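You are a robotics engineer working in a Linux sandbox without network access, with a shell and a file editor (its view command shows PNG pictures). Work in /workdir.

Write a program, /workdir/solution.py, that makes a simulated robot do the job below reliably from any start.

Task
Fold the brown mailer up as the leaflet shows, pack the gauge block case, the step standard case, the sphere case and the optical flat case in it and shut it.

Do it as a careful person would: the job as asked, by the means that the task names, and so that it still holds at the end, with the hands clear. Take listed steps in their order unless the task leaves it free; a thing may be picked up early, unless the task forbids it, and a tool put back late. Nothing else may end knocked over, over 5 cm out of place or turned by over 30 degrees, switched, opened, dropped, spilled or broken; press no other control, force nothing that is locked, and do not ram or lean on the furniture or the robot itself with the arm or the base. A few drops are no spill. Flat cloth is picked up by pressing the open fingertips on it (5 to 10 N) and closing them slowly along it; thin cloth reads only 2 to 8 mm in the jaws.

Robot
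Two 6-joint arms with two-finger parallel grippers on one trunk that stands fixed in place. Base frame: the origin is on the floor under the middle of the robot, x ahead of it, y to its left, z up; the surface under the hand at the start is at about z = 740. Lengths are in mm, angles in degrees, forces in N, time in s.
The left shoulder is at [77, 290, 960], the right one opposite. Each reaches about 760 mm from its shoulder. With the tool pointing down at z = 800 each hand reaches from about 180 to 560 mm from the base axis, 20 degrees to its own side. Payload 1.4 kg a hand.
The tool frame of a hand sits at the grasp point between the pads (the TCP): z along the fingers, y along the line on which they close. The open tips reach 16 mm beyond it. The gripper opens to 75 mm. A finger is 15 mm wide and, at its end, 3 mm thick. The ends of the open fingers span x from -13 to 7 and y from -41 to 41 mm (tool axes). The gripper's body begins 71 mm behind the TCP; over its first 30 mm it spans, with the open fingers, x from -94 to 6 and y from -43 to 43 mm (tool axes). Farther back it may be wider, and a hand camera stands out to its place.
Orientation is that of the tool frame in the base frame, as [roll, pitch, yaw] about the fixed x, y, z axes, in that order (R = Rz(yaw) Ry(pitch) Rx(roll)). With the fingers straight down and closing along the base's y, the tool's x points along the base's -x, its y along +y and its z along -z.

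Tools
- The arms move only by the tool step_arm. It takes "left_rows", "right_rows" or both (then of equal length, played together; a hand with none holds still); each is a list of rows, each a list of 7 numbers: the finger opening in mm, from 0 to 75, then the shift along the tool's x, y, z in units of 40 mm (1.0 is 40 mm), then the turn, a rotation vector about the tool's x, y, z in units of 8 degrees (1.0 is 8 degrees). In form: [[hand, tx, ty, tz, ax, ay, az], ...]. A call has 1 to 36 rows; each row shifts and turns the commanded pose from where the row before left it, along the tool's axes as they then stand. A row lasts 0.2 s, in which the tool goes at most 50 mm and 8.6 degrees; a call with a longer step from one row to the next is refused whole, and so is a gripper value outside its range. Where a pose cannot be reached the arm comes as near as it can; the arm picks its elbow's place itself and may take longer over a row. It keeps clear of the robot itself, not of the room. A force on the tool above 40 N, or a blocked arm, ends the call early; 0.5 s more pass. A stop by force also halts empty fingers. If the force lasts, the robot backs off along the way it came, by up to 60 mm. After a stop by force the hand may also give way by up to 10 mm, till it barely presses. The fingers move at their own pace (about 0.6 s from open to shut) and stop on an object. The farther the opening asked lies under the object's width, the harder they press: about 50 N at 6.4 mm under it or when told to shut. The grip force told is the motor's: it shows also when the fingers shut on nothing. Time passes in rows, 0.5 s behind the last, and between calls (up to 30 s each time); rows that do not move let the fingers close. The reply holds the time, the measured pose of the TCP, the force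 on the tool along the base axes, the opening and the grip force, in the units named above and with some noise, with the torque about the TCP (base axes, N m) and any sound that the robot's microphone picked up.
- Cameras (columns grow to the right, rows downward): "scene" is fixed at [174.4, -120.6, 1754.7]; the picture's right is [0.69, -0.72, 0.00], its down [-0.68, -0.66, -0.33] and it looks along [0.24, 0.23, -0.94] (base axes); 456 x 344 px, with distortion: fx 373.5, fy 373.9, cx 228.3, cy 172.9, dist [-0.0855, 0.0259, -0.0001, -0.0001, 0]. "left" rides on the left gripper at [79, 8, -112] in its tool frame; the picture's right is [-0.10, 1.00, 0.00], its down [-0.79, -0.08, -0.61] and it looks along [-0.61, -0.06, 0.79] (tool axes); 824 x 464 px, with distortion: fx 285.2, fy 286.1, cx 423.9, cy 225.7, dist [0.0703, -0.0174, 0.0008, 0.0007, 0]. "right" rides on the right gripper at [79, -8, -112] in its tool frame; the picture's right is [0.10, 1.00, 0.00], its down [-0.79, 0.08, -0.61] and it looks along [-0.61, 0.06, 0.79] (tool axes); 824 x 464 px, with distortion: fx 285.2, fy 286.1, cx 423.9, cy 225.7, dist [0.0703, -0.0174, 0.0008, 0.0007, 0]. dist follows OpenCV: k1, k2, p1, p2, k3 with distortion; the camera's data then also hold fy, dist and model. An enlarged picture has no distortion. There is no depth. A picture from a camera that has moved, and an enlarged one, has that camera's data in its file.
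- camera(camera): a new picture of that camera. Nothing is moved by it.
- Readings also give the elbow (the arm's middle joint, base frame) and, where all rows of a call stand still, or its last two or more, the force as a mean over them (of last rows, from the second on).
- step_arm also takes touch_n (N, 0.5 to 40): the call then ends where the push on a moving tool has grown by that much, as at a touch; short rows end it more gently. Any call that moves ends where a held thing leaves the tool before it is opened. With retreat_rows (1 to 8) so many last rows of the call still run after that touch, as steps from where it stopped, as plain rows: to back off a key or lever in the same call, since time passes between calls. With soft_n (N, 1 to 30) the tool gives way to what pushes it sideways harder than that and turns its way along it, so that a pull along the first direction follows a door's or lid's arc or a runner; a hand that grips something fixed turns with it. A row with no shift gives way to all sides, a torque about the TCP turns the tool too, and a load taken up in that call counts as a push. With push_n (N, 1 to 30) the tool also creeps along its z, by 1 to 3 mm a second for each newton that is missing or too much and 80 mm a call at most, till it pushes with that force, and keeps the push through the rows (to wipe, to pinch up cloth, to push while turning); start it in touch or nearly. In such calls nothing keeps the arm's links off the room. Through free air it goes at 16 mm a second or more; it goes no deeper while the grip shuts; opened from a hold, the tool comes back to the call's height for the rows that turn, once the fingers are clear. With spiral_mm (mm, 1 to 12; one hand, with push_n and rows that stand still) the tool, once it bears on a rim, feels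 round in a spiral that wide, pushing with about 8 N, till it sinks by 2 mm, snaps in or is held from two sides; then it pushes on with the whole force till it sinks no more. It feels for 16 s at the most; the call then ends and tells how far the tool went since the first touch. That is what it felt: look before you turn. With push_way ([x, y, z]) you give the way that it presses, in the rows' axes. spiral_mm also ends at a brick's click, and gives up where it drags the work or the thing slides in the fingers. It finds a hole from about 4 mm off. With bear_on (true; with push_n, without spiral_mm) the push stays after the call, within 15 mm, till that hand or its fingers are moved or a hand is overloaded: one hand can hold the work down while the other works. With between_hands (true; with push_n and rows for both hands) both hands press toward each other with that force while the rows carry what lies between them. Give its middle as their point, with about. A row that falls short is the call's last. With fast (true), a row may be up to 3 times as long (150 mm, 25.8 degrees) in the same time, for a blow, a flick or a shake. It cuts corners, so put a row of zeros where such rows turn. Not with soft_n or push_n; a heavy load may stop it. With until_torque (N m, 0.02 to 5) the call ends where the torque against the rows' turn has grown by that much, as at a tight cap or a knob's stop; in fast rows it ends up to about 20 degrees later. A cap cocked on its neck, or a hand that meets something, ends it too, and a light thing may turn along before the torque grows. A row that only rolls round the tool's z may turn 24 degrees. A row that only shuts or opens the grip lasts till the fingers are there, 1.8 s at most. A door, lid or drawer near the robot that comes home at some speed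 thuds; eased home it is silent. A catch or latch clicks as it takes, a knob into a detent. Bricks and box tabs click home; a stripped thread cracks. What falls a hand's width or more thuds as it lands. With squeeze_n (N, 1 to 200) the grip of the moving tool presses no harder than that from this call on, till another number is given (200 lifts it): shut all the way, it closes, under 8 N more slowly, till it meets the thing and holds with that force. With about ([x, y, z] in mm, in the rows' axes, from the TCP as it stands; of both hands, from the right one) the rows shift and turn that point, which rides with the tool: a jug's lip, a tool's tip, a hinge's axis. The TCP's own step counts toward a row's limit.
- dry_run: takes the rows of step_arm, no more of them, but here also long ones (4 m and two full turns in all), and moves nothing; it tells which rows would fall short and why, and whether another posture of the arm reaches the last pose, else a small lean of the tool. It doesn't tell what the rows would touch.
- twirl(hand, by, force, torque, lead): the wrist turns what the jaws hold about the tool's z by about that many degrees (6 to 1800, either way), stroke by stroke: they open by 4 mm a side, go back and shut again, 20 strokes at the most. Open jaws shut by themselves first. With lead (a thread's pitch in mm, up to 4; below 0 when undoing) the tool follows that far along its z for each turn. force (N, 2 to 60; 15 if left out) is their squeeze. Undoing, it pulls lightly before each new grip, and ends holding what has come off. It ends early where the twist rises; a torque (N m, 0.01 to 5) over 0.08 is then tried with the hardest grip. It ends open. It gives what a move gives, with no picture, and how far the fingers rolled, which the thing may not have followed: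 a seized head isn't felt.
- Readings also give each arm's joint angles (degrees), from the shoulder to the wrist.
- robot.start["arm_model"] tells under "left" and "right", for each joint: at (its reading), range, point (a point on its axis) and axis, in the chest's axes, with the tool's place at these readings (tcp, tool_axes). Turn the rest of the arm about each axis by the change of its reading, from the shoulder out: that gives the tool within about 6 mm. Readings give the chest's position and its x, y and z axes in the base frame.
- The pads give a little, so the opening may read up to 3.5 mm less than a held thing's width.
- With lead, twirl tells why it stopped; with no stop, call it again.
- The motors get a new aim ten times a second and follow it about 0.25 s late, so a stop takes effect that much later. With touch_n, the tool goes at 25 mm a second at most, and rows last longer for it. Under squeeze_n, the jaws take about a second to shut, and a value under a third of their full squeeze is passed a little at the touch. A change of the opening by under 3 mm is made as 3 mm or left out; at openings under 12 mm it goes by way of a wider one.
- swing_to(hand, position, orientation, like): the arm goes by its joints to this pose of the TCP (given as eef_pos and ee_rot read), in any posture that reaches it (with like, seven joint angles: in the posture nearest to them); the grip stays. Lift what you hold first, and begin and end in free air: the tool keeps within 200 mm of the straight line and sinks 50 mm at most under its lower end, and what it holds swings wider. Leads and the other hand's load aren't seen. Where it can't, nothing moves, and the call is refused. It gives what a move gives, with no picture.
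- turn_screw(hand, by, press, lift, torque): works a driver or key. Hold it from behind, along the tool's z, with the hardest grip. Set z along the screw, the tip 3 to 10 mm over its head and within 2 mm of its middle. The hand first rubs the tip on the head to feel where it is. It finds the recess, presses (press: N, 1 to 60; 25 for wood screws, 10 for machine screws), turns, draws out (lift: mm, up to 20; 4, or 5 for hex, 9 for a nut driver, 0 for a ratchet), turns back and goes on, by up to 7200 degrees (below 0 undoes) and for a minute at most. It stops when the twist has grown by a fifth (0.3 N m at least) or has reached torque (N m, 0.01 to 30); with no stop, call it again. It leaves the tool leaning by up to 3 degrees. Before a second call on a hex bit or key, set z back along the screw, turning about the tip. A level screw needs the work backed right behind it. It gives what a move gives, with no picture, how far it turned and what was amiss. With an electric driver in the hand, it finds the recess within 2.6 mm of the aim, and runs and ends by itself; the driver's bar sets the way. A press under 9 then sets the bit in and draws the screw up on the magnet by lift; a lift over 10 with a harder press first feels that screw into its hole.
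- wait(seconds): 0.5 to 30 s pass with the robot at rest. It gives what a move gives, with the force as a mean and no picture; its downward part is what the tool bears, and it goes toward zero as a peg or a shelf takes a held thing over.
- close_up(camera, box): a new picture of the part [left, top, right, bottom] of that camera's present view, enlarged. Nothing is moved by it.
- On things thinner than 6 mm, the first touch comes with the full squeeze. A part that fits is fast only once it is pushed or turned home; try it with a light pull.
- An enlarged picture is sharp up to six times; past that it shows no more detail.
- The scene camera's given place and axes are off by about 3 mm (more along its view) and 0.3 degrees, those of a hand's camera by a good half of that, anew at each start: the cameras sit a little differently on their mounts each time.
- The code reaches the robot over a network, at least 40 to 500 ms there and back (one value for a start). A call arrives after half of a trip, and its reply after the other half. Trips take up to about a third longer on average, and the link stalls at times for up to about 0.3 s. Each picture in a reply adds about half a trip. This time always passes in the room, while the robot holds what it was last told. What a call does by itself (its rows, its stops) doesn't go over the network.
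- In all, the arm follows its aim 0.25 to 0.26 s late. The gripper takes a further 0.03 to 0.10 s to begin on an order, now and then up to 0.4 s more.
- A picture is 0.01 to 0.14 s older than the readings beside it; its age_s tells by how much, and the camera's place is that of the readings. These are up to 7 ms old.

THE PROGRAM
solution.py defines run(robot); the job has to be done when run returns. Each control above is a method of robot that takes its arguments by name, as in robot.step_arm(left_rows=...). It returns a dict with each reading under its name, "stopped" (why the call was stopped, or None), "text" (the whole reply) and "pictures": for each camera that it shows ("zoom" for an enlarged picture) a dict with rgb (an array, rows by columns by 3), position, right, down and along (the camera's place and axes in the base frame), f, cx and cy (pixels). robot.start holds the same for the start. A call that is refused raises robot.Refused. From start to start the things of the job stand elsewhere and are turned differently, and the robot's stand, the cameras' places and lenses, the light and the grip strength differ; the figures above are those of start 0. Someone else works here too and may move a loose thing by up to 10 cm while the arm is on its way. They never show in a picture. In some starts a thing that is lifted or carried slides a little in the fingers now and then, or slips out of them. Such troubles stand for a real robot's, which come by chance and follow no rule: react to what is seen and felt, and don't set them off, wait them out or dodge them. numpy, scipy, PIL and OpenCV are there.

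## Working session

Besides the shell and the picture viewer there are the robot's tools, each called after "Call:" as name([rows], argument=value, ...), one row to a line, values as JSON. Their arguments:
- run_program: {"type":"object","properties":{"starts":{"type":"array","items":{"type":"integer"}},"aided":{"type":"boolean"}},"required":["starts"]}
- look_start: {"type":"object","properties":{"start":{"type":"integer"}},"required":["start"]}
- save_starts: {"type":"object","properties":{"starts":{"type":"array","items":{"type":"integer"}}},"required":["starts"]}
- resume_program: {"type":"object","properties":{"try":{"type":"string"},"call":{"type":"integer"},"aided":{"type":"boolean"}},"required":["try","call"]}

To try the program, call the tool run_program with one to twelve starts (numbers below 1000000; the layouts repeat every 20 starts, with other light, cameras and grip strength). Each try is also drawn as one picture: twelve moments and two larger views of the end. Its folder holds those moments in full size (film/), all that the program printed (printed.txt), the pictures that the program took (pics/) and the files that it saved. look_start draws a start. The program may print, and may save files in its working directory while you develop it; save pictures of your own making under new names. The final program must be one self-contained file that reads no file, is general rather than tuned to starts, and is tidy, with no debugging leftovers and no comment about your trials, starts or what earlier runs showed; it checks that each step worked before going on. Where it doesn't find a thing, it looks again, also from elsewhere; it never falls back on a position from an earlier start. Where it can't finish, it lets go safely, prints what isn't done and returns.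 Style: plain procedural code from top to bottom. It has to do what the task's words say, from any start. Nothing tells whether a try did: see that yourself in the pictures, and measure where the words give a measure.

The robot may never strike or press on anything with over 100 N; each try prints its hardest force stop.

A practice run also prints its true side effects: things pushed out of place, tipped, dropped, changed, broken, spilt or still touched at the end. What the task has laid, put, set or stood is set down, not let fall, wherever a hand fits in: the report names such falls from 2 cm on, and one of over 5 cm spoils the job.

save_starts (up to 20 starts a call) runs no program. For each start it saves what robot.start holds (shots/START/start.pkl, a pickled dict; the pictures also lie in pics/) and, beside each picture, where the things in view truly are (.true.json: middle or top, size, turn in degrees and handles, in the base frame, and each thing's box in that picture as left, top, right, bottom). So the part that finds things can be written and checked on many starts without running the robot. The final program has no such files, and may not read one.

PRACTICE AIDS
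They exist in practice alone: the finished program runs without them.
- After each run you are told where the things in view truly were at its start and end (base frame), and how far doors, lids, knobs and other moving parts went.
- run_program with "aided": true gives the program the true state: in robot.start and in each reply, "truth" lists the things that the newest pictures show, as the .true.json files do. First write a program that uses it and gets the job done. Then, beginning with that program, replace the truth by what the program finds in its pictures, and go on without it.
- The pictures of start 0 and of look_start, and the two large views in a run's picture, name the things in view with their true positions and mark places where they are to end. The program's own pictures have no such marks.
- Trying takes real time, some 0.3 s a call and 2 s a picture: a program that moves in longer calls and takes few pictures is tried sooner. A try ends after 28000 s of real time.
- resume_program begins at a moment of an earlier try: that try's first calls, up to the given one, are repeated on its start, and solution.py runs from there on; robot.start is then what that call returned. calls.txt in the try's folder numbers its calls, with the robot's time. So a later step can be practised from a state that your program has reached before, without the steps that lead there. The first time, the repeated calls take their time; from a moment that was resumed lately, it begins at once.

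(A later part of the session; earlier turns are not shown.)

```bash
cd /workdir; ls; ls dev; wc -l dev/p*.py dev/dbg.py dev/geo.py
```

```text
__pycache__
dev
pics
runs
shots
solution.py
start0
calib1.py
calib2.py
calib3.py
calib_fit.pkl
card.py
colors.py
dbg.py
e1.py
e10.py
e11.py
e12.py
e13.py
e14.py
e15.py
e16.py
e17.py
e18.py
e19.py
e2.py
e20.py
e21.py
e22.py
e23.py
e23_ok.py
e24.py
e25.py
e26.py
e27.py
e28.py
e29.py
e3.py
e4.py
e5.py
e6.py
e7.py
e7b.py
e8.py
e9.py
geo.py
gripview.py
kin.py
lib0.py
mk.sh
mosaic.py
off.py
p1.py
p2.py
p4.py
p6.py
r.sh
tile.py
  292 dev/p1.py
  282 dev/p2.py
  219 dev/p4.py
  103 dev/p6.py
   58 dev/dbg.py
   67 dev/geo.py
 1021 total
```

```bash
cd /workdir; cat dev/p1.py
```

```text
"""Folds the brown mailer, packs the four cases in it and shuts it.

Frames: the world is the base frame with the table top at z = TABLE. The mailer's frame lies on the table under the
middle of its floor: u runs toward the lid, v to the left and w up. Lengths are in mm and angles in degrees.
"""
from types import SimpleNamespace

import cv2
import numpy as np
from scipy.optimize import least_squares
from scipy.spatial.transform import Rotation

TABLE = 740.0
HANDS = ('left', 'right')
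SIGN = {'left': 1, 'right': -1}
OTHER = {'left': 'right', 'right': 'left'}
UP = np.array([0.0, 0.0, 1.0])

job = SimpleNamespace()


class Unfinished(Exception):
    """A step did not work, and the job cannot go on."""


# ---------------------------------------------------------------- poses

def unit(v):
    v = np.asarray(v, float)
    return v / np.linalg.norm(v)


def pose(p, R=np.eye(3)):
    T = np.eye(4)
    T[:3, :3], T[:3, 3] = R, p
    return T


def invert(T):
    return pose(-T[:3, :3].T @ T[:3, 3], T[:3, :3].T)


def turn(axis, degrees):
    x, y, z = axis
    c, s = np.cos(np.radians(degrees)), np.sin(np.radians(degrees))
    k = 1 - c
    return np.array([[c + x * x * k, x * y * k - z * s, x * z * k + y * s],
                     [y * x * k + z * s, c + y * y * k, y * z * k - x * s],
                     [z * x * k - y * s, z * y * k + x * s, c + z * z * k]])


def turn_of(vector):
    """The rotation of a rotation vector in degrees."""
    return cv2.Rodrigues(np.radians(np.asarray(vector, float)))[0]


def vector_of(R):
    return np.degrees(Rotation.from_matrix(R).as_rotvec())


def carry(T, X):
    return np.asarray(X, float) @ T[:3, :3].T + T[:3, 3]


def nudge(T, d):
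    """T shifted and turned a little along its own axes."""
    return T @ pose(d[:3], turn_of(d[3:]))


def blend(A, B, s):
    return pose(A[:3, 3] * (1 - s) + B[:3, 3] * s, A[:3, :3] @ turn_of(vector_of(A[:3, :3].T @ B[:3, :3]) * s))


def apart(A, B):
    return np.linalg.norm(A[:3, 3] - B[:3, 3]), np.linalg.norm(vector_of(A[:3, :3].T @ B[:3, :3]))


def on_table(x, y, yaw):
    return pose([x, y, TABLE], turn(UP, yaw))


def attitude(yaw=0.0, pitch=0.0, roll=0.0):
    """Fingers down; pitch points them away from the camera's side, roll toward the tool's +y."""
    return turn(UP, yaw) @ turn((1, 0, 0), roll) @ turn((0, 1, 0), -pitch) @ np.diag([-1.0, 1.0, -1.0])


def tool_at(place, R, point=(0, 0, 16)):
    """The tool pose that puts a point of the tool at a place."""
    return pose(np.asarray(place, float) - R @ np.asarray(point, float), R)


# ---------------------------------------------------------------- arms

JOINTS = [0, 1, 3, 4, 5, 6]
STIFFNESS = np.radians([80.0, 80.0, 80.0, 10.0, 10.0, 10.0])     # N m a degree
FRICTION_LAG = np.array([0.1, 0.32, 0.19, 0.15, 0.25, 0.2])      # degrees
# The ways in which an arm differs from its readings: joint zeros, tool mount, base mount and sag under its weight.
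USUAL_ERRORS = np.r_[np.zeros(16), 1.3, 0.0, 0.067, 0.0, 0.5, 0.72]
ERROR_SPREAD = np.r_[1, 1, 1, 2, 2, 2, 2, 2, 2, 0.4, 0.4, 1, 5, 5, 3, 0.5, 0.7, 1.2, 0.015, 0.02, 0.12, 0.15]


def make_arm(start, hand):
    model, chest = start['arm_model'][hand], np.array(start['chest position'])
    U, _, V = np.linalg.svd(np.array(model['tool_axes']).T)
    arm = SimpleNamespace(
        at=np.array(model['at'])[JOINTS], limits=np.array(model['range'])[JOINTS],
        points=np.array(model['point'])[JOINTS] + chest, axes=np.array([unit(model['axis'][j]) for j in JOINTS]),
        tool=pose(np.array(model['tcp']) + chest, U @ V), errors=USUAL_ERRORS.copy(), bias=np.zeros(6),
        lag=np.zeros(6), fix=np.eye(4), grip=start[hand + '_opening'], command=read_pose(start, hand),
        load=np.zeros(6), flex=np.zeros(6), views=[], adrift=False)
    arm.q = solve(arm, arm.command, arm.at)[0]
    arm.aim = true_pose(arm, arm.q)
    return arm


def read_pose(reply, hand):
    return pose(reply[hand + '_eef_pos'], Rotation.from_euler('xyz', reply[hand + '_ee_rot'], degrees=True).as_matrix())


def chain(arm, q):
    """The tool's pose as the motors tell it, with every joint's axis and a point on it."""
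    R, p, axes, points = np.eye(3), np.zeros(3), [], []
    for axis, point, angle in zip(arm.axes, arm.points, q - arm.at):
        axes.append(R @ axis)
        points.append(R @ point + p)
        Q = turn(axis, angle)
        R, p = R @ Q, p + R @ (point - Q @ point)
    return pose(p, R) @ arm.tool, np.array(axes), np.array(points)


def jacobian(axes, points, place):
    return np.vstack([np.cross(axes, place - points).T, axes.T])


def weight_torques(arm, q):
    T, axes, points = chain(arm, q)
    centres = np.array([points[0], points[1:3].mean(0), points[2:4].mean(0), points[4], points[5],
                        carry(T, [-44, 0, -85])])
    masses = np.array([0, 1.2, 1.0, 0.45, 0.35, 0.7])
    beyond = np.cumsum(masses[::-1])[::-1, None]
    levers = np.cumsum((centres * masses[:, None])[::-1], 0)[::-1] - points * beyond
    return (levers[:, 0] * axes[:, 1] - levers[:, 1] * axes[:, 0]) * 0.00981


def true_pose(arm, q, errors=None, torques=None):
    """Where the tool truly is at these joint readings."""
    e = arm.errors if errors is None else errors
    torques = weight_torques(arm, q) if torques is None else torques
    T = nudge(chain(arm, q + e[:6] + np.r_[0, e[18:22], 0] * torques)[0], e[6:12])
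    middle = pose([400, 0, TABLE])
    return invert(nudge(middle, e[12:18]) @ invert(middle)) @ T


def solve(arm, T, q):
    """Joint readings for a pose as the motors tell it, and how far they fall short."""
    scale = np.array([1, 1, 1, 150, 150, 150.0])
    for _ in range(40):
        F, axes, points = chain(arm, q)
        miss = np.r_[T[:3, 3] - F[:3, 3], np.radians(vector_of(T[:3, :3] @ F[:3, :3].T))] * scale
        if np.abs(miss).max() < 0.03:
            break
        J = jacobian(axes, points, F[:3, 3]) * scale[:, None]
        step = np.degrees(np.linalg.solve(J.T @ J + 25 * np.eye(6), J.T @ miss))
        q = np.clip(q + step * min(1, 25 / np.abs(step).max()), *arm.limits.T)
    return q, np.linalg.norm(miss)


def solve_true(arm, T, q):
    """Joint readings at which the tool truly lies at T, and how far they fall short."""
    goal = invert(arm.fix) @ T
    for _ in range(3):
        before = q
        q, short = solve(arm, goal @ invert(true_pose(arm, q)) @ chain(arm, q)[0], q)
        if np.abs(q - before).max() < 3:
            break
    return q, short


def room_in_joints(hand, T):
    """How many degrees the joints have left at a pose; below zero where it is out of reach."""
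    arm = job.arms[hand]
    q, short = solve_true(arm, T, np.array([25.0, 45, 80, 45, 90, 0]))
    return -short if short > 0.5 else min((q - arm.limits[:, 0]).min(), (arm.limits[:, 1] - q).min(), q[2] - 12)


def ease(hand, T):
    """How well a pose suits the arm: the room in its joints, or less where the hand comes near the trunk."""
    return min(room_in_joints(hand, T), (carry(T, [(98, 0, -121), (-44, 0, -230)])[:, 0].min() - 140) / 3)


def joints_now(hand):
    return solve(job.arms[hand], read_pose(job.reply, hand), np.array(job.reply[hand + '_joint angles'])[JOINTS])[0]


def where(hand):
    arm = job.arms[hand]
    return arm.fix @ true_pose(arm, joints_now(hand) - arm.flex)


def command_for(arm, T, load):
    """Moves the arm's plan on to T. Gives the pose to command so that it gets there, pressing with the load."""
    q = solve_true(arm, T, arm.q)[0]
    arm.lag = np.clip(arm.lag + (q - arm.q) / 0.5, -1, 1)
    arm.q, arm.aim = q, T
    _, axes, points = chain(arm, q)
    push = jacobian(axes, points, carry(T, load[3:]))[:3].T @ load[:3] / 1000
    arm.flex = push * np.r_[0, arm.errors[18:22], 0]
    return chain(arm, np.clip(q + arm.bias + arm.lag * FRICTION_LAG + push / STIFFNESS + arm.flex, *arm.limits.T))[0]


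def row_between(A, B, grip):
    D = invert(A) @ B
    return [float(x) for x in np.r_[grip, D[:3, 3] / 40, vector_of(D[:3, :3]) / 8]]


def move(ways, step=30.0, **options):
    """Takes each hand through its list of stops, together. A stop is a pose, or a pose with a force and the point of
    the tool that is to exert it. Tells whether the hands got through without being stopped."""
    ways = {hand: way if isinstance(way, list) else [way] for hand, way in ways.items()}
    commands = {hand: [job.arms[hand].command] for hand in ways}
    for i in range(max(map(len, ways.values()))):
        legs = {}
        for hand, way in ways.items():
            arm, stop = job.arms[hand], way[min(i, len(way) - 1)]
            T, load = (stop[0], np.r_[stop[1], stop[2]]) if isinstance(stop, tuple) else (stop, np.r_[0, 0, 0, arm.load[3:]])
            legs[hand] = arm.aim, T, np.r_[arm.load[:3], arm.load[3:] if arm.load[:3].any() else load[3:]], load
            arm.load = load
        count = 1
        for A, B, before, after in legs.values():
            far, turned = apart(A, B)
            count = max(count, int(np.ceil(max(far / step, turned / min(6.5, step / 2), np.linalg.norm(after[:3] - before[:3]) / min(5, step / 3)))))
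        for hand, (A, B, before, after) in legs.items():
            for s in np.arange(1, count + 1) / count:
                commands[hand].append(command_for(job.arms[hand], blend(A, B, s), before + (after - before) * s))
    return play(commands, **options)


def play(commands, **options):
    """Sends the commanded poses as rows, cut to the length that a row may have."""
    hands = list(commands)
    poses = [[commands[hand][0] for hand in hands]]
    for i in range(1, len(commands[hands[0]])):
        pairs = [commands[hand][i - 1:i + 1] for hand in hands]
        count = int(max(max(apart(A, B)[0] / 48, apart(A, B)[1] / 8.3) for A, B in pairs)) + 1
        poses += [[blend(A, B, s) for A, B in pairs] for s in np.arange(1, count + 1) / count]
    for first in range(0, len(poses) - 1, 36):
        part = poses[first:first + 37]
        rows = {hand + '_rows': [row_between(a[k], b[k], job.arms[hand].grip) for a, b in zip(part, part[1:])]
                for k, hand in enumerate(hands)}
        job.reply = job.robot.step_arm(**rows, **options)
        for k, hand in enumerate(hands):
            job.arms[hand].command = part[-1][k]
        if job.reply['stopped'] or any('out of reach' in key for key in job.reply):
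            for hand in HANDS if job.reply['stopped'] else hands:
                arm = job.arms[hand]
                arm.load, arm.flex, arm.adrift = np.zeros(6), np.zeros(6), True
                arm.command, arm.q, arm.aim = read_pose(job.reply, hand), joints_now(hand), where(hand)
            return False
    return True


def settle(*hands, within=1.0):
    """Works off what hands in free air lag behind their aims."""
    for _ in range(3):
        off = [hand for hand in hands if apart(where(hand), job.arms[hand].aim)[0] > within]
        if not off:
            break
        for hand in off:
            arm = job.arms[hand]
            miss = arm.q + arm.flex - joints_now(hand)
            arm.bias = np.clip(arm.bias + 0.8 * miss, -1.2, 1.2)
            arm.lag = np.where(np.abs(miss) > 0.08, np.sign(miss), arm.lag)
        move({hand: job.arms[hand].aim for hand in off})


def set_grip(hand, opening, **options):
    arm = job.arms[hand]
    arm.grip = opening
    return play({hand: [arm.command, arm.command]}, **options)


def resync(hand):
    """After a stop the commanded pose is known only roughly: commands it anew, in free air."""
    arm = job.arms[hand]
    if arm.adrift:
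        try:
            angles = Rotation.from_matrix(arm.command[:3, :3]).as_euler('xyz', degrees=True)
            job.reply = job.robot.swing_to(hand=hand, position=arm.command[:3, 3].tolist(), orientation=angles.tolist(),
                                           like=job.reply[hand + '_joint angles'])
            arm.adrift, arm.bias = False, np.zeros(6)
        except job.robot.Refused:
            pass
```

```bash
cd /workdir; cat dev/p2.py
```

```text
# ---------------------------------------------------------------- the mailer's shape

THICK = 3.0


def both_sides(half):
    return half + [(u, -v) for u, v in half[::-1]]


def make_panels():
    """For each panel: its parent, a point of its crease, the way out from the crease and its outline in the blank."""
    panels = {
        'floor': (None, (0, 0), (1, 0), both_sides([(-54, 88.2), (54, 88.2)])),
        'front': ('floor', (-54, 0), (-1, 0),
                  both_sides([(-100.3, 0.1), (-102.3, 6.3), (-106, 9.8), (-111.1, 11.2), (-111.1, 85), (-54, 85)])),
        'back': ('floor', (54, 0), (1, 0), both_sides([(54, 85), (112.2, 85)])),
        'lid': ('back', (112, 0), (1, 0), both_sides([(112.2, 77.3), (216.7, 77.3)])),
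        'tuck': ('lid', (216.5, 0), (1, 0),
                 both_sides([(216.7, 72), (246, 72), (254.4, 70.3), (261.7, 65.4), (266.3, 58.4), (268.1, 50)]))}
    ear = [(57.3, 85), (57.3, 129.9), (61.3, 134), (93.4, 134), (107.5, 109.5), (109.2, 85)]
    paired = {
        'front ear': ('front', 85, [(-u, v) for u, v in ear]),
        'back ear': ('back', 85, ear),
        'outer': ('floor', 88.2, [(-53.8, 88.2), (-55.1, 95), (-55, 146.3), (55, 146.3), (55.1, 95), (53.8, 88.2)]),
        'top': ('outer', 146.3, [(-51, 146.3), (-50.5, 153), (50.5, 153), (51, 146.3)]),
        'inner': ('top', 153, [(-50.5, 153), (-47.7, 208), (-39, 208), (-36.6, 210.6), (-19.8, 210.6), (-17.3, 208),
                               (17.3, 208), (19.8, 210.6), (36.6, 210.6), (39, 208), (47.7, 208), (50.5, 153)]),
        'wing': ('lid', 77, [(115.1, 77.3), (115.9, 84.5), (119.5, 92.7), (125.3, 100.5), (134.4, 109.2),
                             (147.5, 118.6), (159, 125.3), (192.5, 125.3), (209.9, 77.3)])}
    for side, s in SIGN.items():
        for name, (parent, v, outline) in paired.items():
            panels[side + ' ' + name] = (parent if parent in panels else side + ' ' + parent, (0, s * v), (0, s),
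                                         [(a, s * b) for a, b in outline])
    return panels


def make_rim():
    """Points along the rim of every panel: their places, the rim's direction there and the panel's number."""
    places, ways, owners = [], [], []
    for k, name in enumerate(NAMES):
        corners = np.array(PANELS[name][3], float)
        for a, b in zip(corners, np.roll(corners, -1, 0)):
            count = int(np.linalg.norm(b - a) / 5)
            for s in (np.arange(count) + 0.5) / max(count, 1):
                places.append([*(a + (b - a) * s), 0])
                ways.append([*unit(b - a), 0])
                owners.append(k)
    return np.array(places), np.array(ways), np.array(owners)


def make_outline(name):
    corners = np.array(PANELS[name][3], float)
    return np.vstack([np.linspace(a, b, max(1, int(np.linalg.norm(b - a) / 15)), endpoint=False)
                      for a, b in zip(corners, np.roll(corners, -1, 0))])


PANELS = make_panels()
NAMES = list(PANELS)
RIM, RIM_WAY, RIM_OWNER = make_rim()
OUTLINES = [make_outline(name) for name in NAMES]


def panel_frames(angles):
    """Where each panel's flat coordinates go, in the mailer's frame, at these crease angles."""
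    frames = {'floor': np.eye(4)}
    for name in NAMES[1:]:
        parent, crease, out, _ = PANELS[name]
        R, c = turn((out[1], -out[0], 0), angles.get(name, 0.0)), np.array([*crease, THICK / 2])
        frames[name] = frames[parent] @ pose(c - R @ c, R)
    return frames


# ---------------------------------------------------------------- pictures

def camera_pose(picture):
    U, _, V = np.linalg.svd(np.array([picture['right'], picture['down'], picture['along']], float).T)
    return pose(picture['position'], U @ V)


def to_pixels(picture, X):
    """Pixels of points given in the camera's frame."""
    depth = np.maximum(X[..., 2], 1e-3)
    x, y = X[..., 0] / depth, X[..., 1] / depth
    if 'dist' in picture:
        k1, k2, p1, p2, _ = picture['dist']
        r2 = np.minimum(x * x + y * y, 3.5)
        g = 1 + k1 * r2 + k2 * r2 * r2
        x, y = x * g + 2 * p1 * x * y + p2 * (r2 + 2 * x * x), y * g + p1 * (r2 + 2 * y * y) + 2 * p2 * x * y
    return np.clip(np.stack([picture['f'] * x + picture['cx'], picture.get('fy', picture['f']) * y + picture['cy']], -1),
                   -5000, 5000)


def sample(image, pixels):
    return cv2.remap(image, pixels[..., 0].astype(np.float32), pixels[..., 1].astype(np.float32), cv2.INTER_LINEAR,
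                     borderMode=cv2.BORDER_REPLICATE)


def make_view(picture, C):
    """A picture with its camera's pose and its colours, taken against those of the table top."""
    image = cv2.GaussianBlur(picture['rgb'].astype(np.float32), (0, 0), 0.8) + 2
    logs = np.log(image)
    warm, green, light = logs[..., 0] - logs[..., 2], logs[..., 1] - (logs[..., 0] + logs[..., 2]) / 2, image.mean(2)
    bright = light > 0.6 * np.percentile(light, 85)
    table = bright & (warm < np.percentile(warm[bright], 15) + 0.12)
    warm, green, light = warm - np.median(warm[table]), green - np.median(green[table]), light / np.median(light[table])
    card = (warm > 0.42) & (warm < 1.05) & (green > -0.12) & (green < 0.16)
    return SimpleNamespace(picture=picture, C=C, warm=warm, green=green, light=light, card=card.astype(np.float32),
                           bare=((warm < 0.3) & (light > 0.5)).astype(np.float32))


def look(camera):
    picture = job.robot.camera(camera=camera)['pictures'][camera]
    if camera == 'scene':
        return make_view(picture, camera_pose(picture))
    mount = invert(read_pose(job.reply, camera)) @ camera_pose(picture)
    view = make_view(picture, where(camera) @ mount)
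    view.hand, view.mount, view.q = camera, mount, joints_now(camera)
    return view


def silhouette(picture, frames):
    """The rim points on the mailer's outline, for panel frames in the camera's frame: their flat places, panels,
    pixels and outward normals."""
    rows, columns = picture['rgb'].shape[:2]
    mask = np.zeros((rows, columns), np.uint8)
    for T, outline in zip(frames, OUTLINES):
        for w in (0, THICK / 2, THICK):
            X = carry(T, np.c_[outline, np.full(len(outline), w)])
            if (X[:, 2] > 10).sum() > 2:
                cv2.fillPoly(mask, [np.round(to_pixels(picture, X[X[:, 2] > 10]) * 8).astype(np.int32)], 1, shift=3)
    middle = RIM + [0, 0, THICK / 2]
    X = placed(frames, middle, RIM_OWNER)
    pixels = to_pixels(picture, X)
    along = to_pixels(picture, placed(frames, middle + RIM_WAY, RIM_OWNER)) - pixels
    size = np.linalg.norm(along, axis=1)
    normals = np.c_[along[:, 1], -along[:, 0]] / np.maximum(size, 1e-6)[:, None]
    ok = ((X[:, 2] > 30) & (np.hypot(X[:, 0], X[:, 1]) < 1.7 * X[:, 2]) & (pixels > 5).all(1)
          & (pixels < [columns - 6, rows - 6]).all(1) & (size > 0.25 * picture['f'] / np.maximum(X[:, 2], 1)))
    rise = ((to_pixels(picture, placed(frames, RIM + [0, 0, THICK], RIM_OWNER)) - pixels) * normals).sum(1)
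    ahead, behind = [sample(mask, (pixels + s * (np.abs(rise) + 2.5)[:, None] * normals)[None])[0] for s in (1, -1)]
    ok &= ahead != behind
    outward = np.where(ahead < behind, 1, -1)
    places = np.c_[RIM[:, :2], np.where(rise * outward > 0, THICK, 0)]
    return (places[ok], RIM_OWNER[ok], to_pixels(picture, placed(frames, places, RIM_OWNER))[ok],
            (normals * outward[:, None])[ok])


def placed(frames, places, owners):
    return np.einsum('nij,nj->ni', frames[owners, :3, :3], places) + frames[owners, :3, 3]


def find_edges(view, pixels, normals, reach):
    """How far along each normal the card gives way to a lit background, and whether it does."""
    s = np.arange(-reach - 3, reach + 3.01, 0.5)
    line = pixels[:, None] + s[None, :, None] * normals[:, None]
    warm, light, green = sample(view.warm, line), sample(view.light, line), sample(view.green, line)
    inside, outside, slope, s = warm[:, :-12], warm[:, 12:], warm[:, 4:-8] - warm[:, 8:-4], s[6:-6]
    ok = (inside > 0.35) & (outside < 0.3) & (inside - outside > 0.3) & (light[:, 12:] > 0.5) & (green[:, :-12] > -0.12)
    k = np.clip(np.argmax(np.where(ok, slope * (1 - 0.4 * np.abs(s) / reach), -1), 1), 1, len(s) - 2)
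    i = np.arange(len(pixels))
    a, b, c = slope[i, k - 1], slope[i, k], slope[i, k + 1]
    return s[k] + 0.5 * np.clip(0.5 * (a - c) / np.minimum(a - 2 * b + c, -1e-4), -1, 1), ok[i, k] & (b > 0.15)


def frames_in(C, M, angles):
    return invert(C) @ M @ np.array(list(panel_frames(angles).values()))


def place_camera(view, M):
    """The camera's pose as the outline of the flat blank at M shows it, or None."""
    picture, C = view.picture, view.C
    _, _, pixels, normals = silhouette(picture, frames_in(C, M, {}))
    if len(pixels) < 60:
        return None
    steps = np.arange(-48, 49, 3.0)
    shifts = np.stack(np.meshgrid(steps, steps), -1).reshape(-1, 1, 2)
    score = (sample(cv2.GaussianBlur(view.card, (0, 0), 3), pixels - 6 * normals + shifts)
             * sample(cv2.GaussianBlur(view.bare, (0, 0), 3), pixels + 6 * normals + shifts)).sum(1)
    dx, dy = np.degrees(shifts[np.argmax(score), 0] / picture['f']) * 0.85
    C = nudge(C, np.array([0, 0, 0, dy, -dx, 0]))
    for reach in (16, 12, 8, 6, 4, 3):
        places, owners, pixels, normals = silhouette(picture, frames_in(C, M, {}))
        if len(pixels) < 60:
            return None
        off, ok = find_edges(view, pixels, normals, reach)
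        X, normals, goal = carry(M, places[ok]), normals[ok], ((pixels * normals).sum(1) + off)[ok]
        for _ in range(3):
            misses = np.array([(to_pixels(picture, carry(invert(nudge(C, d)), X)) * normals).sum(1) - goal
                               for d in np.vstack([np.zeros(6), np.eye(6) * 0.01])])
            J, weight = (misses[1:] - misses[0]).T / 0.01, 1 / (1 + (misses[0] * 4 / reach) ** 2)
            C = nudge(C, -np.linalg.solve(J.T @ (J * weight[:, None]) + np.eye(6) * reach * 0.02, J.T @ (weight * misses[0])))
    good = np.abs(misses[0]) < 1
    return C if good.sum() > 70 and good.mean() > 0.75 else None


def search_blank(views):
    """The pose at which the flat blank best explains the card and the bare table in the views."""
    cell, half = 4.0, 80
    xs, ys = np.arange(-150, 1100, cell), np.arange(-700, 800, cell)
    ground = np.stack([*np.meshgrid(xs, ys, indexing='ij'), np.full((len(xs), len(ys)), TABLE)], -1)
    seen = np.zeros(ground.shape[:2], np.float32)
    for view, trust in views:
        X = carry(invert(view.C), ground)
        pixels = to_pixels(view.picture, X)
        inside = (X[..., 2] > 50) & (pixels > 0).all(-1) & (pixels < view.card.shape[::-1]).all(-1)
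        seen += trust * inside * sample(view.card - view.bare * (view.warm < 0.15), pixels)
    best = (-np.inf, None)
    for yaw in range(-70, 71, 2):
        shape = np.zeros((2 * half + 1, 2 * half + 1), np.uint8)
        for outline in OUTLINES:
            corners = (outline @ turn(UP, yaw)[:2, :2].T / cell + half)[:, ::-1]
            cv2.fillPoly(shape, [np.round(corners * 8).astype(np.int32)], 1, shift=3)
        pattern = 2.0 * shape - cv2.dilate(shape, np.ones((11, 11), np.uint8))
        _, score, _, (j, i) = cv2.minMaxLoc(cv2.matchTemplate(seen, pattern.astype(np.float32), cv2.TM_CCORR))
        best = max(best, (score, on_table(xs[i + half], ys[j + half], yaw)), key=lambda b: b[0])
    return best[1]


# ---------------------------------------------------------------- calibration

def parked(hand):
    return pose([270, SIGN[hand] * 370, 1000], attitude())


def fit_errors(arm):
    """Fits the arm's errors to the poses that its camera saw. Gives each view's miss in mm."""
    torques = [weight_torques(arm, q) for q, _ in arm.views]

    def misses(x):
        errors = USUAL_ERRORS + x * ERROR_SPREAD
        offs = [invert(true_pose(arm, q, errors, t)) @ T for (q, T), t in zip(arm.views, torques)]
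        return np.concatenate([np.r_[D[:3, 3] / 0.7, cv2.Rodrigues(D[:3, :3])[0].ravel() * 400] for D in offs] + [x * 0.5])

    found = least_squares(misses, (arm.errors - USUAL_ERRORS) / ERROR_SPREAD, loss='soft_l1', f_scale=2.0, max_nfev=6,
                          diff_step=1e-3)
    arm.errors = USUAL_ERRORS + found.x * ERROR_SPREAD
    return np.linalg.norm(found.fun[:-len(found.x)].reshape(-1, 6)[:, :3], axis=1) * 0.7


def calibrate(hand):
    """Looks at the flat blank from the postures that the job uses, and learns where the hand truly is."""
    arm, s = job.arms[hand], SIGN[hand]
    stops = [(-20, 110, 170, 0, 10, 0), (-60, 170, 90, 10, 0, -20), (0, 170, 80, -60, 10, 0), (70, 120, 100, -100, 25, 0),
             (130, 60, 130, -70, 10, 15), (40, 0, 90, -30, 0, 20), (-30, -40, 110, -10, 25, -15), (-80, 10, 80, 20, 20, 0),
             (-60, 60, 70, -80, 30, -15), (0, 90, 70, -90, 0, 15)]
    for u, v, w, yaw, pitch, roll in stops:
        T = job.M @ tool_at([u, s * v, w], attitude(s * yaw, pitch, s * roll))
        if room_in_joints(hand, T) < 3:
            continue
        move({hand: [T, T]}, step=40)
        view = look(hand)
        C = place_camera(view, job.M)
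        if C is not None:
            arm.views.append((view.q, C @ invert(view.mount)))
            if len(arm.views) == 1:
                fit_errors(arm)
                arm.aim = true_pose(arm, arm.q)
    if len(arm.views) < 5:
        return False
    misses = fit_errors(arm)
    arm.aim = true_pose(arm, arm.q)
    move({hand: [pose(arm.aim[:3, 3] + 100 * UP, arm.aim[:3, :3]), parked(hand)]}, step=40)
    print(hand, 'misses', misses.round(1), 'errors', arm.errors.round(1))
    return np.sort(misses)[-2] < 3


def begin(robot):
    job.robot, job.reply = robot, robot.start
    job.arms = {hand: make_arm(robot.start, hand) for hand in HANDS}
    job.angles = {}


def find_blank():
    for hand in HANDS:
        job.arms[hand].grip = 0
    first = [(make_view(p, camera_pose(p)), 1.0 if name == 'scene' else 0.3) for name, p in job.robot.start['pictures'].items()]
    move({hand: parked(hand) for hand in HANDS}, step=40)
    job.M = search_blank(first + [(look('scene'), 1.0)])
    for hand in HANDS:
        calibrate(hand)
```

```bash
cd /workdir; cat dev/p4.py
```

```text
# ---------------------------------------------------------------- folding

TIP, HEEL = (0, 0, 16), (5, 0, 16)


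def cs(degrees):
    return np.cos(np.radians(degrees)), np.sin(np.radians(degrees))


def at(hand, place, yaw=0, pitch=0, roll=0, point=TIP, force=None):
    """A stop in the mailer's frame. It is told as for the left hand, and mirrored for the right one."""
    s = SIGN[hand]
    mirror = np.array([1.0, s, 1.0])
    T = job.M @ tool_at(place * mirror, attitude(s * yaw, pitch, s * roll), point * mirror)
    return T if force is None else (T, job.M[:3, :3] @ (force * mirror), point * mirror)


def ready(hand):
    return at(hand, (-40, 200, 130), -70, 20)


def hold(hand, u, v, yaw=-80, pitch=25, roll=0, force=20, brace=0):
    """Pins the card to the table with the fingertips."""
    move({hand: [at(hand, (u, v, w), yaw, pitch, roll, HEEL) for w in (90, 30, 14)]})
    settle(hand, within=2)
    move({hand: [at(hand, (u, v, 3), yaw, pitch, roll, HEEL, (0, 0, -f)) for f in (0, 2)]}, step=3)
    move({hand: at(hand, (u, v, 3), yaw, pitch, roll, HEEL, (0, -brace, -force))}, step=12)


def lift(*hands, by=100):
    """Takes the load off the hands and raises them."""
    aims = {hand: job.arms[hand].aim for hand in hands}
    move({hand: [T, pose(T[:3, 3] + by * UP, T[:3, :3])] for hand, T in aims.items()})


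def stand_by(*hands):
    move({hand: ready(hand) for hand in hands}, step=40)
    for hand in hands:
        resync(hand)


def hold_floor(hand, force, brace=0):
    job.arms[hand].grip = 0
    hold(hand, -14, 33, 0, 27, -15, force, brace)


def drag(goal):
    """Slides the mailer toward a pose on the table, with two fingertips on one of its side flaps."""
    seats = [(hand, v, yaw) for hand in HANDS for v, yaw in ((180, -90), (178, -60), (172, -30))]
    shift = goal @ invert(job.M)
    hand, v, yaw = max(seats, key=lambda s: min(ease(s[0], D @ at(s[0], (0, s[1], 3), s[2], 22)) for D in (np.eye(4), shift)))
    job.arms[hand].grip = 70
    hold(hand, 0, v, yaw, 22, force=10)
    aim = job.arms[hand].aim
    pull = 3 * unit((shift @ aim - aim)[:3, 3] + 1e-6)
    seat = invert(job.M) @ aim
    move({hand: [(blend(job.M, goal, s) @ seat, pull * (s < 1) - 10 * UP, HEEL) for s in (0, 0.3, 0.6, 0.9, 1, 1)]}, step=15)
    job.M = goal
    lift(hand)


def pry(hand, u, edge, crease, angles, pitch=0):
    """Pushes the outer pad against the card's edge and lifts it by friction, round a crease that runs along u."""
    job.arms[hand].grip = 75
    pad = (pitch / 5, 37.5, 16)
    spot = lambda v, w, force=None: at(hand, (u, v, w), 0, pitch * (1 + min(w, 40) / 50), -10, pad, force)
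    move({hand: [spot(edge + 12, 120), spot(edge + 6, 25), spot(edge + 6, 10)]})
    settle(hand); show('settled', hand, pad)
    move({hand: [spot(edge + 6, 0), spot(edge + 6, 0, (0, 0, -4))]}, step=3); show('landed', hand, pad)
    way = [spot(edge, 0, (0, -f, -4)) for f in (2, 4, 6, 8, 8, 8)]
    for angle in angles:
        c, s = cs(angle)
        way.append(spot(crease + (edge - crease) * c, (edge - crease) * s, (0, -5 * c - s, c - 5 * s)))
    move({hand: way})
    job.robot.wait(seconds=5)


def on_ear(wall, angle, ear, slant, camera, press=None):
    """The stop at which the left fingers lie in the plane of a wall's left ear, slanted toward the wall's crease.
    The camera is on the crease's side (1) or on the far side (-1)."""
    out, (c, s) = PANELS[wall][2][0], cs(slant)
    x, z = camera * np.array([-out * c, s, 0]), np.array([-out * s, -c, 0])
    radius = 35 if slant * camera > 0 else 25
    frame = job.M @ panel_frames({wall: angle, f'left {wall} ear': ear})[f'left {wall} ear']
    T = frame @ tool_at((out * (54 + radius), 110, THICK / 2), np.c_[x, np.cross(z, x), z])
    return T if press is None else (T, -press * UP, carry(invert(T) @ job.M, (out * 50, 80, 0)))


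def beside(T, v, w):
    return pose(T[:3, 3] + job.M[:3, :3] @ (0, v, w), T[:3, :3])


def grip_ear(T, dip):
    """Scoops an ear up with the lower finger and takes it by its faces. Tells whether the ear is in the jaws."""
    job.arms['left'].grip = 36
    move({'left': [blend(beside(T, 50, 70), ready('left'), 0.25), beside(T, 45, 8 - dip)]})
    settle('left')
    move({'left': [beside(T, 38, -dip), beside(T, 6, -dip), beside(T, 0, 1), beside(T, 0, 1)]}, step=10)
    set_grip('left', 0)
    return job.reply['left_opening'] > 1.2


def let_go_ear():
    T = job.arms['left'].aim
    move({'left': T})
    set_grip('left', 30)
    move({'left': [beside(T, 40, 8), blend(beside(T, 60, 70), ready('left'), 0.25)]})


def behind_ear(hand, wall, angle, ear, push=True):
    """The stop at which the fingertips bear on the outer face of an ear."""
    out = PANELS[wall][2][0]
    frame = panel_frames({wall: angle, f'left {wall} ear': ear})[f'left {wall} ear']
    radius, height, pitch, roll = [np.interp(ear, (0, 45, 90, 160), values) for values in
                                   ((40, 38, 35, 34), (31, 26, 18, 14), (56, 56, 50, 45), (-20, 5, 12, 22))]
    force = frame[:3, 2] * (0.4 + ear / 200) if push else None
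    return at(hand, carry(frame, (out * (54 + height), 85 + radius, -3.5)), -90, pitch, out * roll, TIP, force)


def fold_ear(hand, wall, angle):
    job.arms[hand].grip = 0
    first = behind_ear(hand, wall, angle, -18, False)
    side = job.M[:3, 1] * SIGN[hand]
    above = blend(pose(first[:3, 3] + 50 * side + 70 * UP, first[:3, :3]), ready(hand), 0.25)
    move({hand: [above, pose(first[:3, 3] + 30 * side + 8 * UP, first[:3, :3]), first]})
    move({hand: [behind_ear(hand, wall, angle, ear) for ear in (0, 22, 45, 67, 90, 110, 130, 155, 155)]}, step=15); show('ear', hand); angles()
    job.robot.wait(seconds=10)
    move({hand: [behind_ear(hand, wall, angle, ear, ear > 120) for ear in (150, 130, 110, 90, 70)]}, step=20)
    last = job.arms[hand].aim
    move({hand: pose(last[:3, 3] + 50 * side + 70 * UP, last[:3, :3])})


def nudge_front(hand):
    """Pushes the front wall upright from outside, so that its crease comes to rest as far forward as it can."""
    spot = lambda u, w, force=None: at(hand, (u, 55, w), -35, 35, 0, TIP, force)
    job.arms[hand].grip = 0
    move({hand: [spot(-95, 110), spot(-90, 38)]})
    move({hand: [spot(-70, 38, (0.5, 0, 0)), spot(-61, 38, (1.5, 0, 0)), spot(-61, 38, (1.5, 0, 0))]}, step=10); show('nudge', hand); angles()
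    move({hand: [spot(-90, 38), spot(-95, 110)]})


def nudge_back(hand, angle):
    """Pulls the back wall upright by the lid's far end."""
    spot = lambda u, v, w=183: at(hand, (u, v, w), -90, 55)
    lean = 54 + 185 / np.tan(np.radians(angle))
    job.arms[hand].grip = 75
    move({hand: [spot(lean - 20, 170, 200), spot(lean, 110), spot(lean, 50)]})
    move({hand: [spot(-15, 50), spot(-15, 50)]}, step=20); show('pull', hand); angles()
    move({hand: [spot(62, 50), spot(62, 110), spot(30, 170, 200)]})


def raise_wall(wall):
    out = PANELS[wall][2][0]
    low, swung = ((0, 1), 54) if wall == 'back' else ((30, -1), 62)
    hold('right', out * 77, 70)
    pry('left', out * 77, 134, 85, (5, 10, 15, 22, 30, 40, 50, 55)); angles('pried')
    move({'left': at('left', (out * 77, 150, 60), 0, 0, -10, (0, 37.5, 16))}); angles('released')
    if not grip_ear(on_ear(wall, 0, 52, *low), 3): show('grip', 'left'); raise Unfinished('ear')
    lift('right')
    stand_by('right')
    move({'left': [on_ear(wall, angle, 52, *low, 5) for angle in (0, 10, 20, 30, 40, 50, swung, swung)]}); angles('up')
    job.robot.wait(seconds=10)
    move({'left': [on_ear(wall, angle, 42, *low, 3) for angle in (45, 35, 30)]})
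    let_go_ear(); look('left'); angles('s1')
    job.M = true_M()
    rest = truth()[wall]['now'] if wall in truth() else 30
    grip = on_ear(wall, rest, 35, 28, 1)
    stand_by('left')
    if not grip_ear(grip, 0): show('grip', 'left'); raise Unfinished('ear 2')
    swing = lambda angles: [on_ear(wall, angle, np.interp(angle, (rest, 90, 150), (35, 0, -14)), 28, 1,
                                   np.interp(angle, (21, 150), (5, 8))) for angle in angles]
    move({'left': swing((rest, 45, 70, 90, 110, 130, 143, 143))}); show('over', 'left'); angles()
    job.robot.wait(seconds=10)
    move({'left': swing((130, 110, 100, 92))})
    let_go_ear(); look('left'); angles('s2')


def by_side(hand, v, w, roll, inward=0, down=0):
    """The stop at which the outer fingertip works on a side flap."""
    return at(hand, (-12, v, w), 0, 27, roll, (3, job.arms[hand].grip / 2, 16), (0, -inward, -down))


def round_side(hand, angle, radius, roll, radial=0, along=0):
    c, s = cs(angle)
    return by_side(hand, 88.2 + radius * c, 1.5 + radius * s, roll, radial * c + along * s, radial * s - along * c)


def fold_side(hand):
    def go(*stops, step=8, **options):
        move({hand: list(stops)}, step=step, **options); show('', hand, (3, job.arms[hand].grip / 2, 16)); angles(only=hand)

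    pry(hand, -8, 208, 150, (5, 10, 15, 22, 30, 45, 60, 75, 90), 15)
    go(*[by_side(hand, *s) for s in ((185, 75, -10), (218, 60, -20), (215, 12, -25))], step=20)
    go(*[by_side(hand, *s) for s in ((190, 14, -25, 1.5), (168, 30, -25, 2), (149, 34, -25, 3), (150, 30, -10, 3, 1),
                                     (150, 19, -10, 4, 2))], step=10)
    go(by_side(hand, 135, 17, -10, 8, 3))
    job.robot.wait(seconds=3)
    go(*[by_side(hand, *s) for s in ((153, 14, -10), (152, 1, -10, 1, 2), (149, 1, -10, 5, 1))])
    go(*[round_side(hand, a, 60, roll, 5, 1.8) for a, roll in
         ((0, -10), (8, -12), (16, -16), (25, -22), (35, -30), (50, -42), (65, -50), (78, -55))], step=12)
    job.robot.wait(seconds=3)
    go(round_side(hand, 55, 62, -55), round_side(hand, 35, 72, -55), by_side(hand, 150, 20, -55), by_side(hand, 128, 20, -55), step=15)
    go(*[round_side(hand, a, 45, -55, 0, 2.2) for a in (45, 60, 78)], step=12)
    for job.arms[hand].grip in (55, 38):
        go(round_side(hand, 76, 44, -50, 0, 2))
    go(by_side(hand, 89.7, 45, -45, 2))
    job.arms[hand].grip = 28
    go(*[by_side(hand, *s) for s in ((89.7, 45, -42, 2), (89.7, 38, -35, 2, 3), (89.7, 28, -20, 2, 6), (89.7, 16, 0, 2.5, 5))])
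    job.arms[hand].grip = 0
    pinch = lambda down: [at(hand, (-10, 84.5, 17), 0, 27, 0, (3, 0, 16), (0, 0, -down))] * 5
    go(*pinch(0), squeeze_n=10)
    go(*pinch(0), squeeze_n=40)
    go(*pinch(0), squeeze_n=9)
    go(*pinch(18), squeeze_n=9)
    go(*pinch(0), squeeze_n=200)
    set_grip(hand, 30)
    lift(hand)
```

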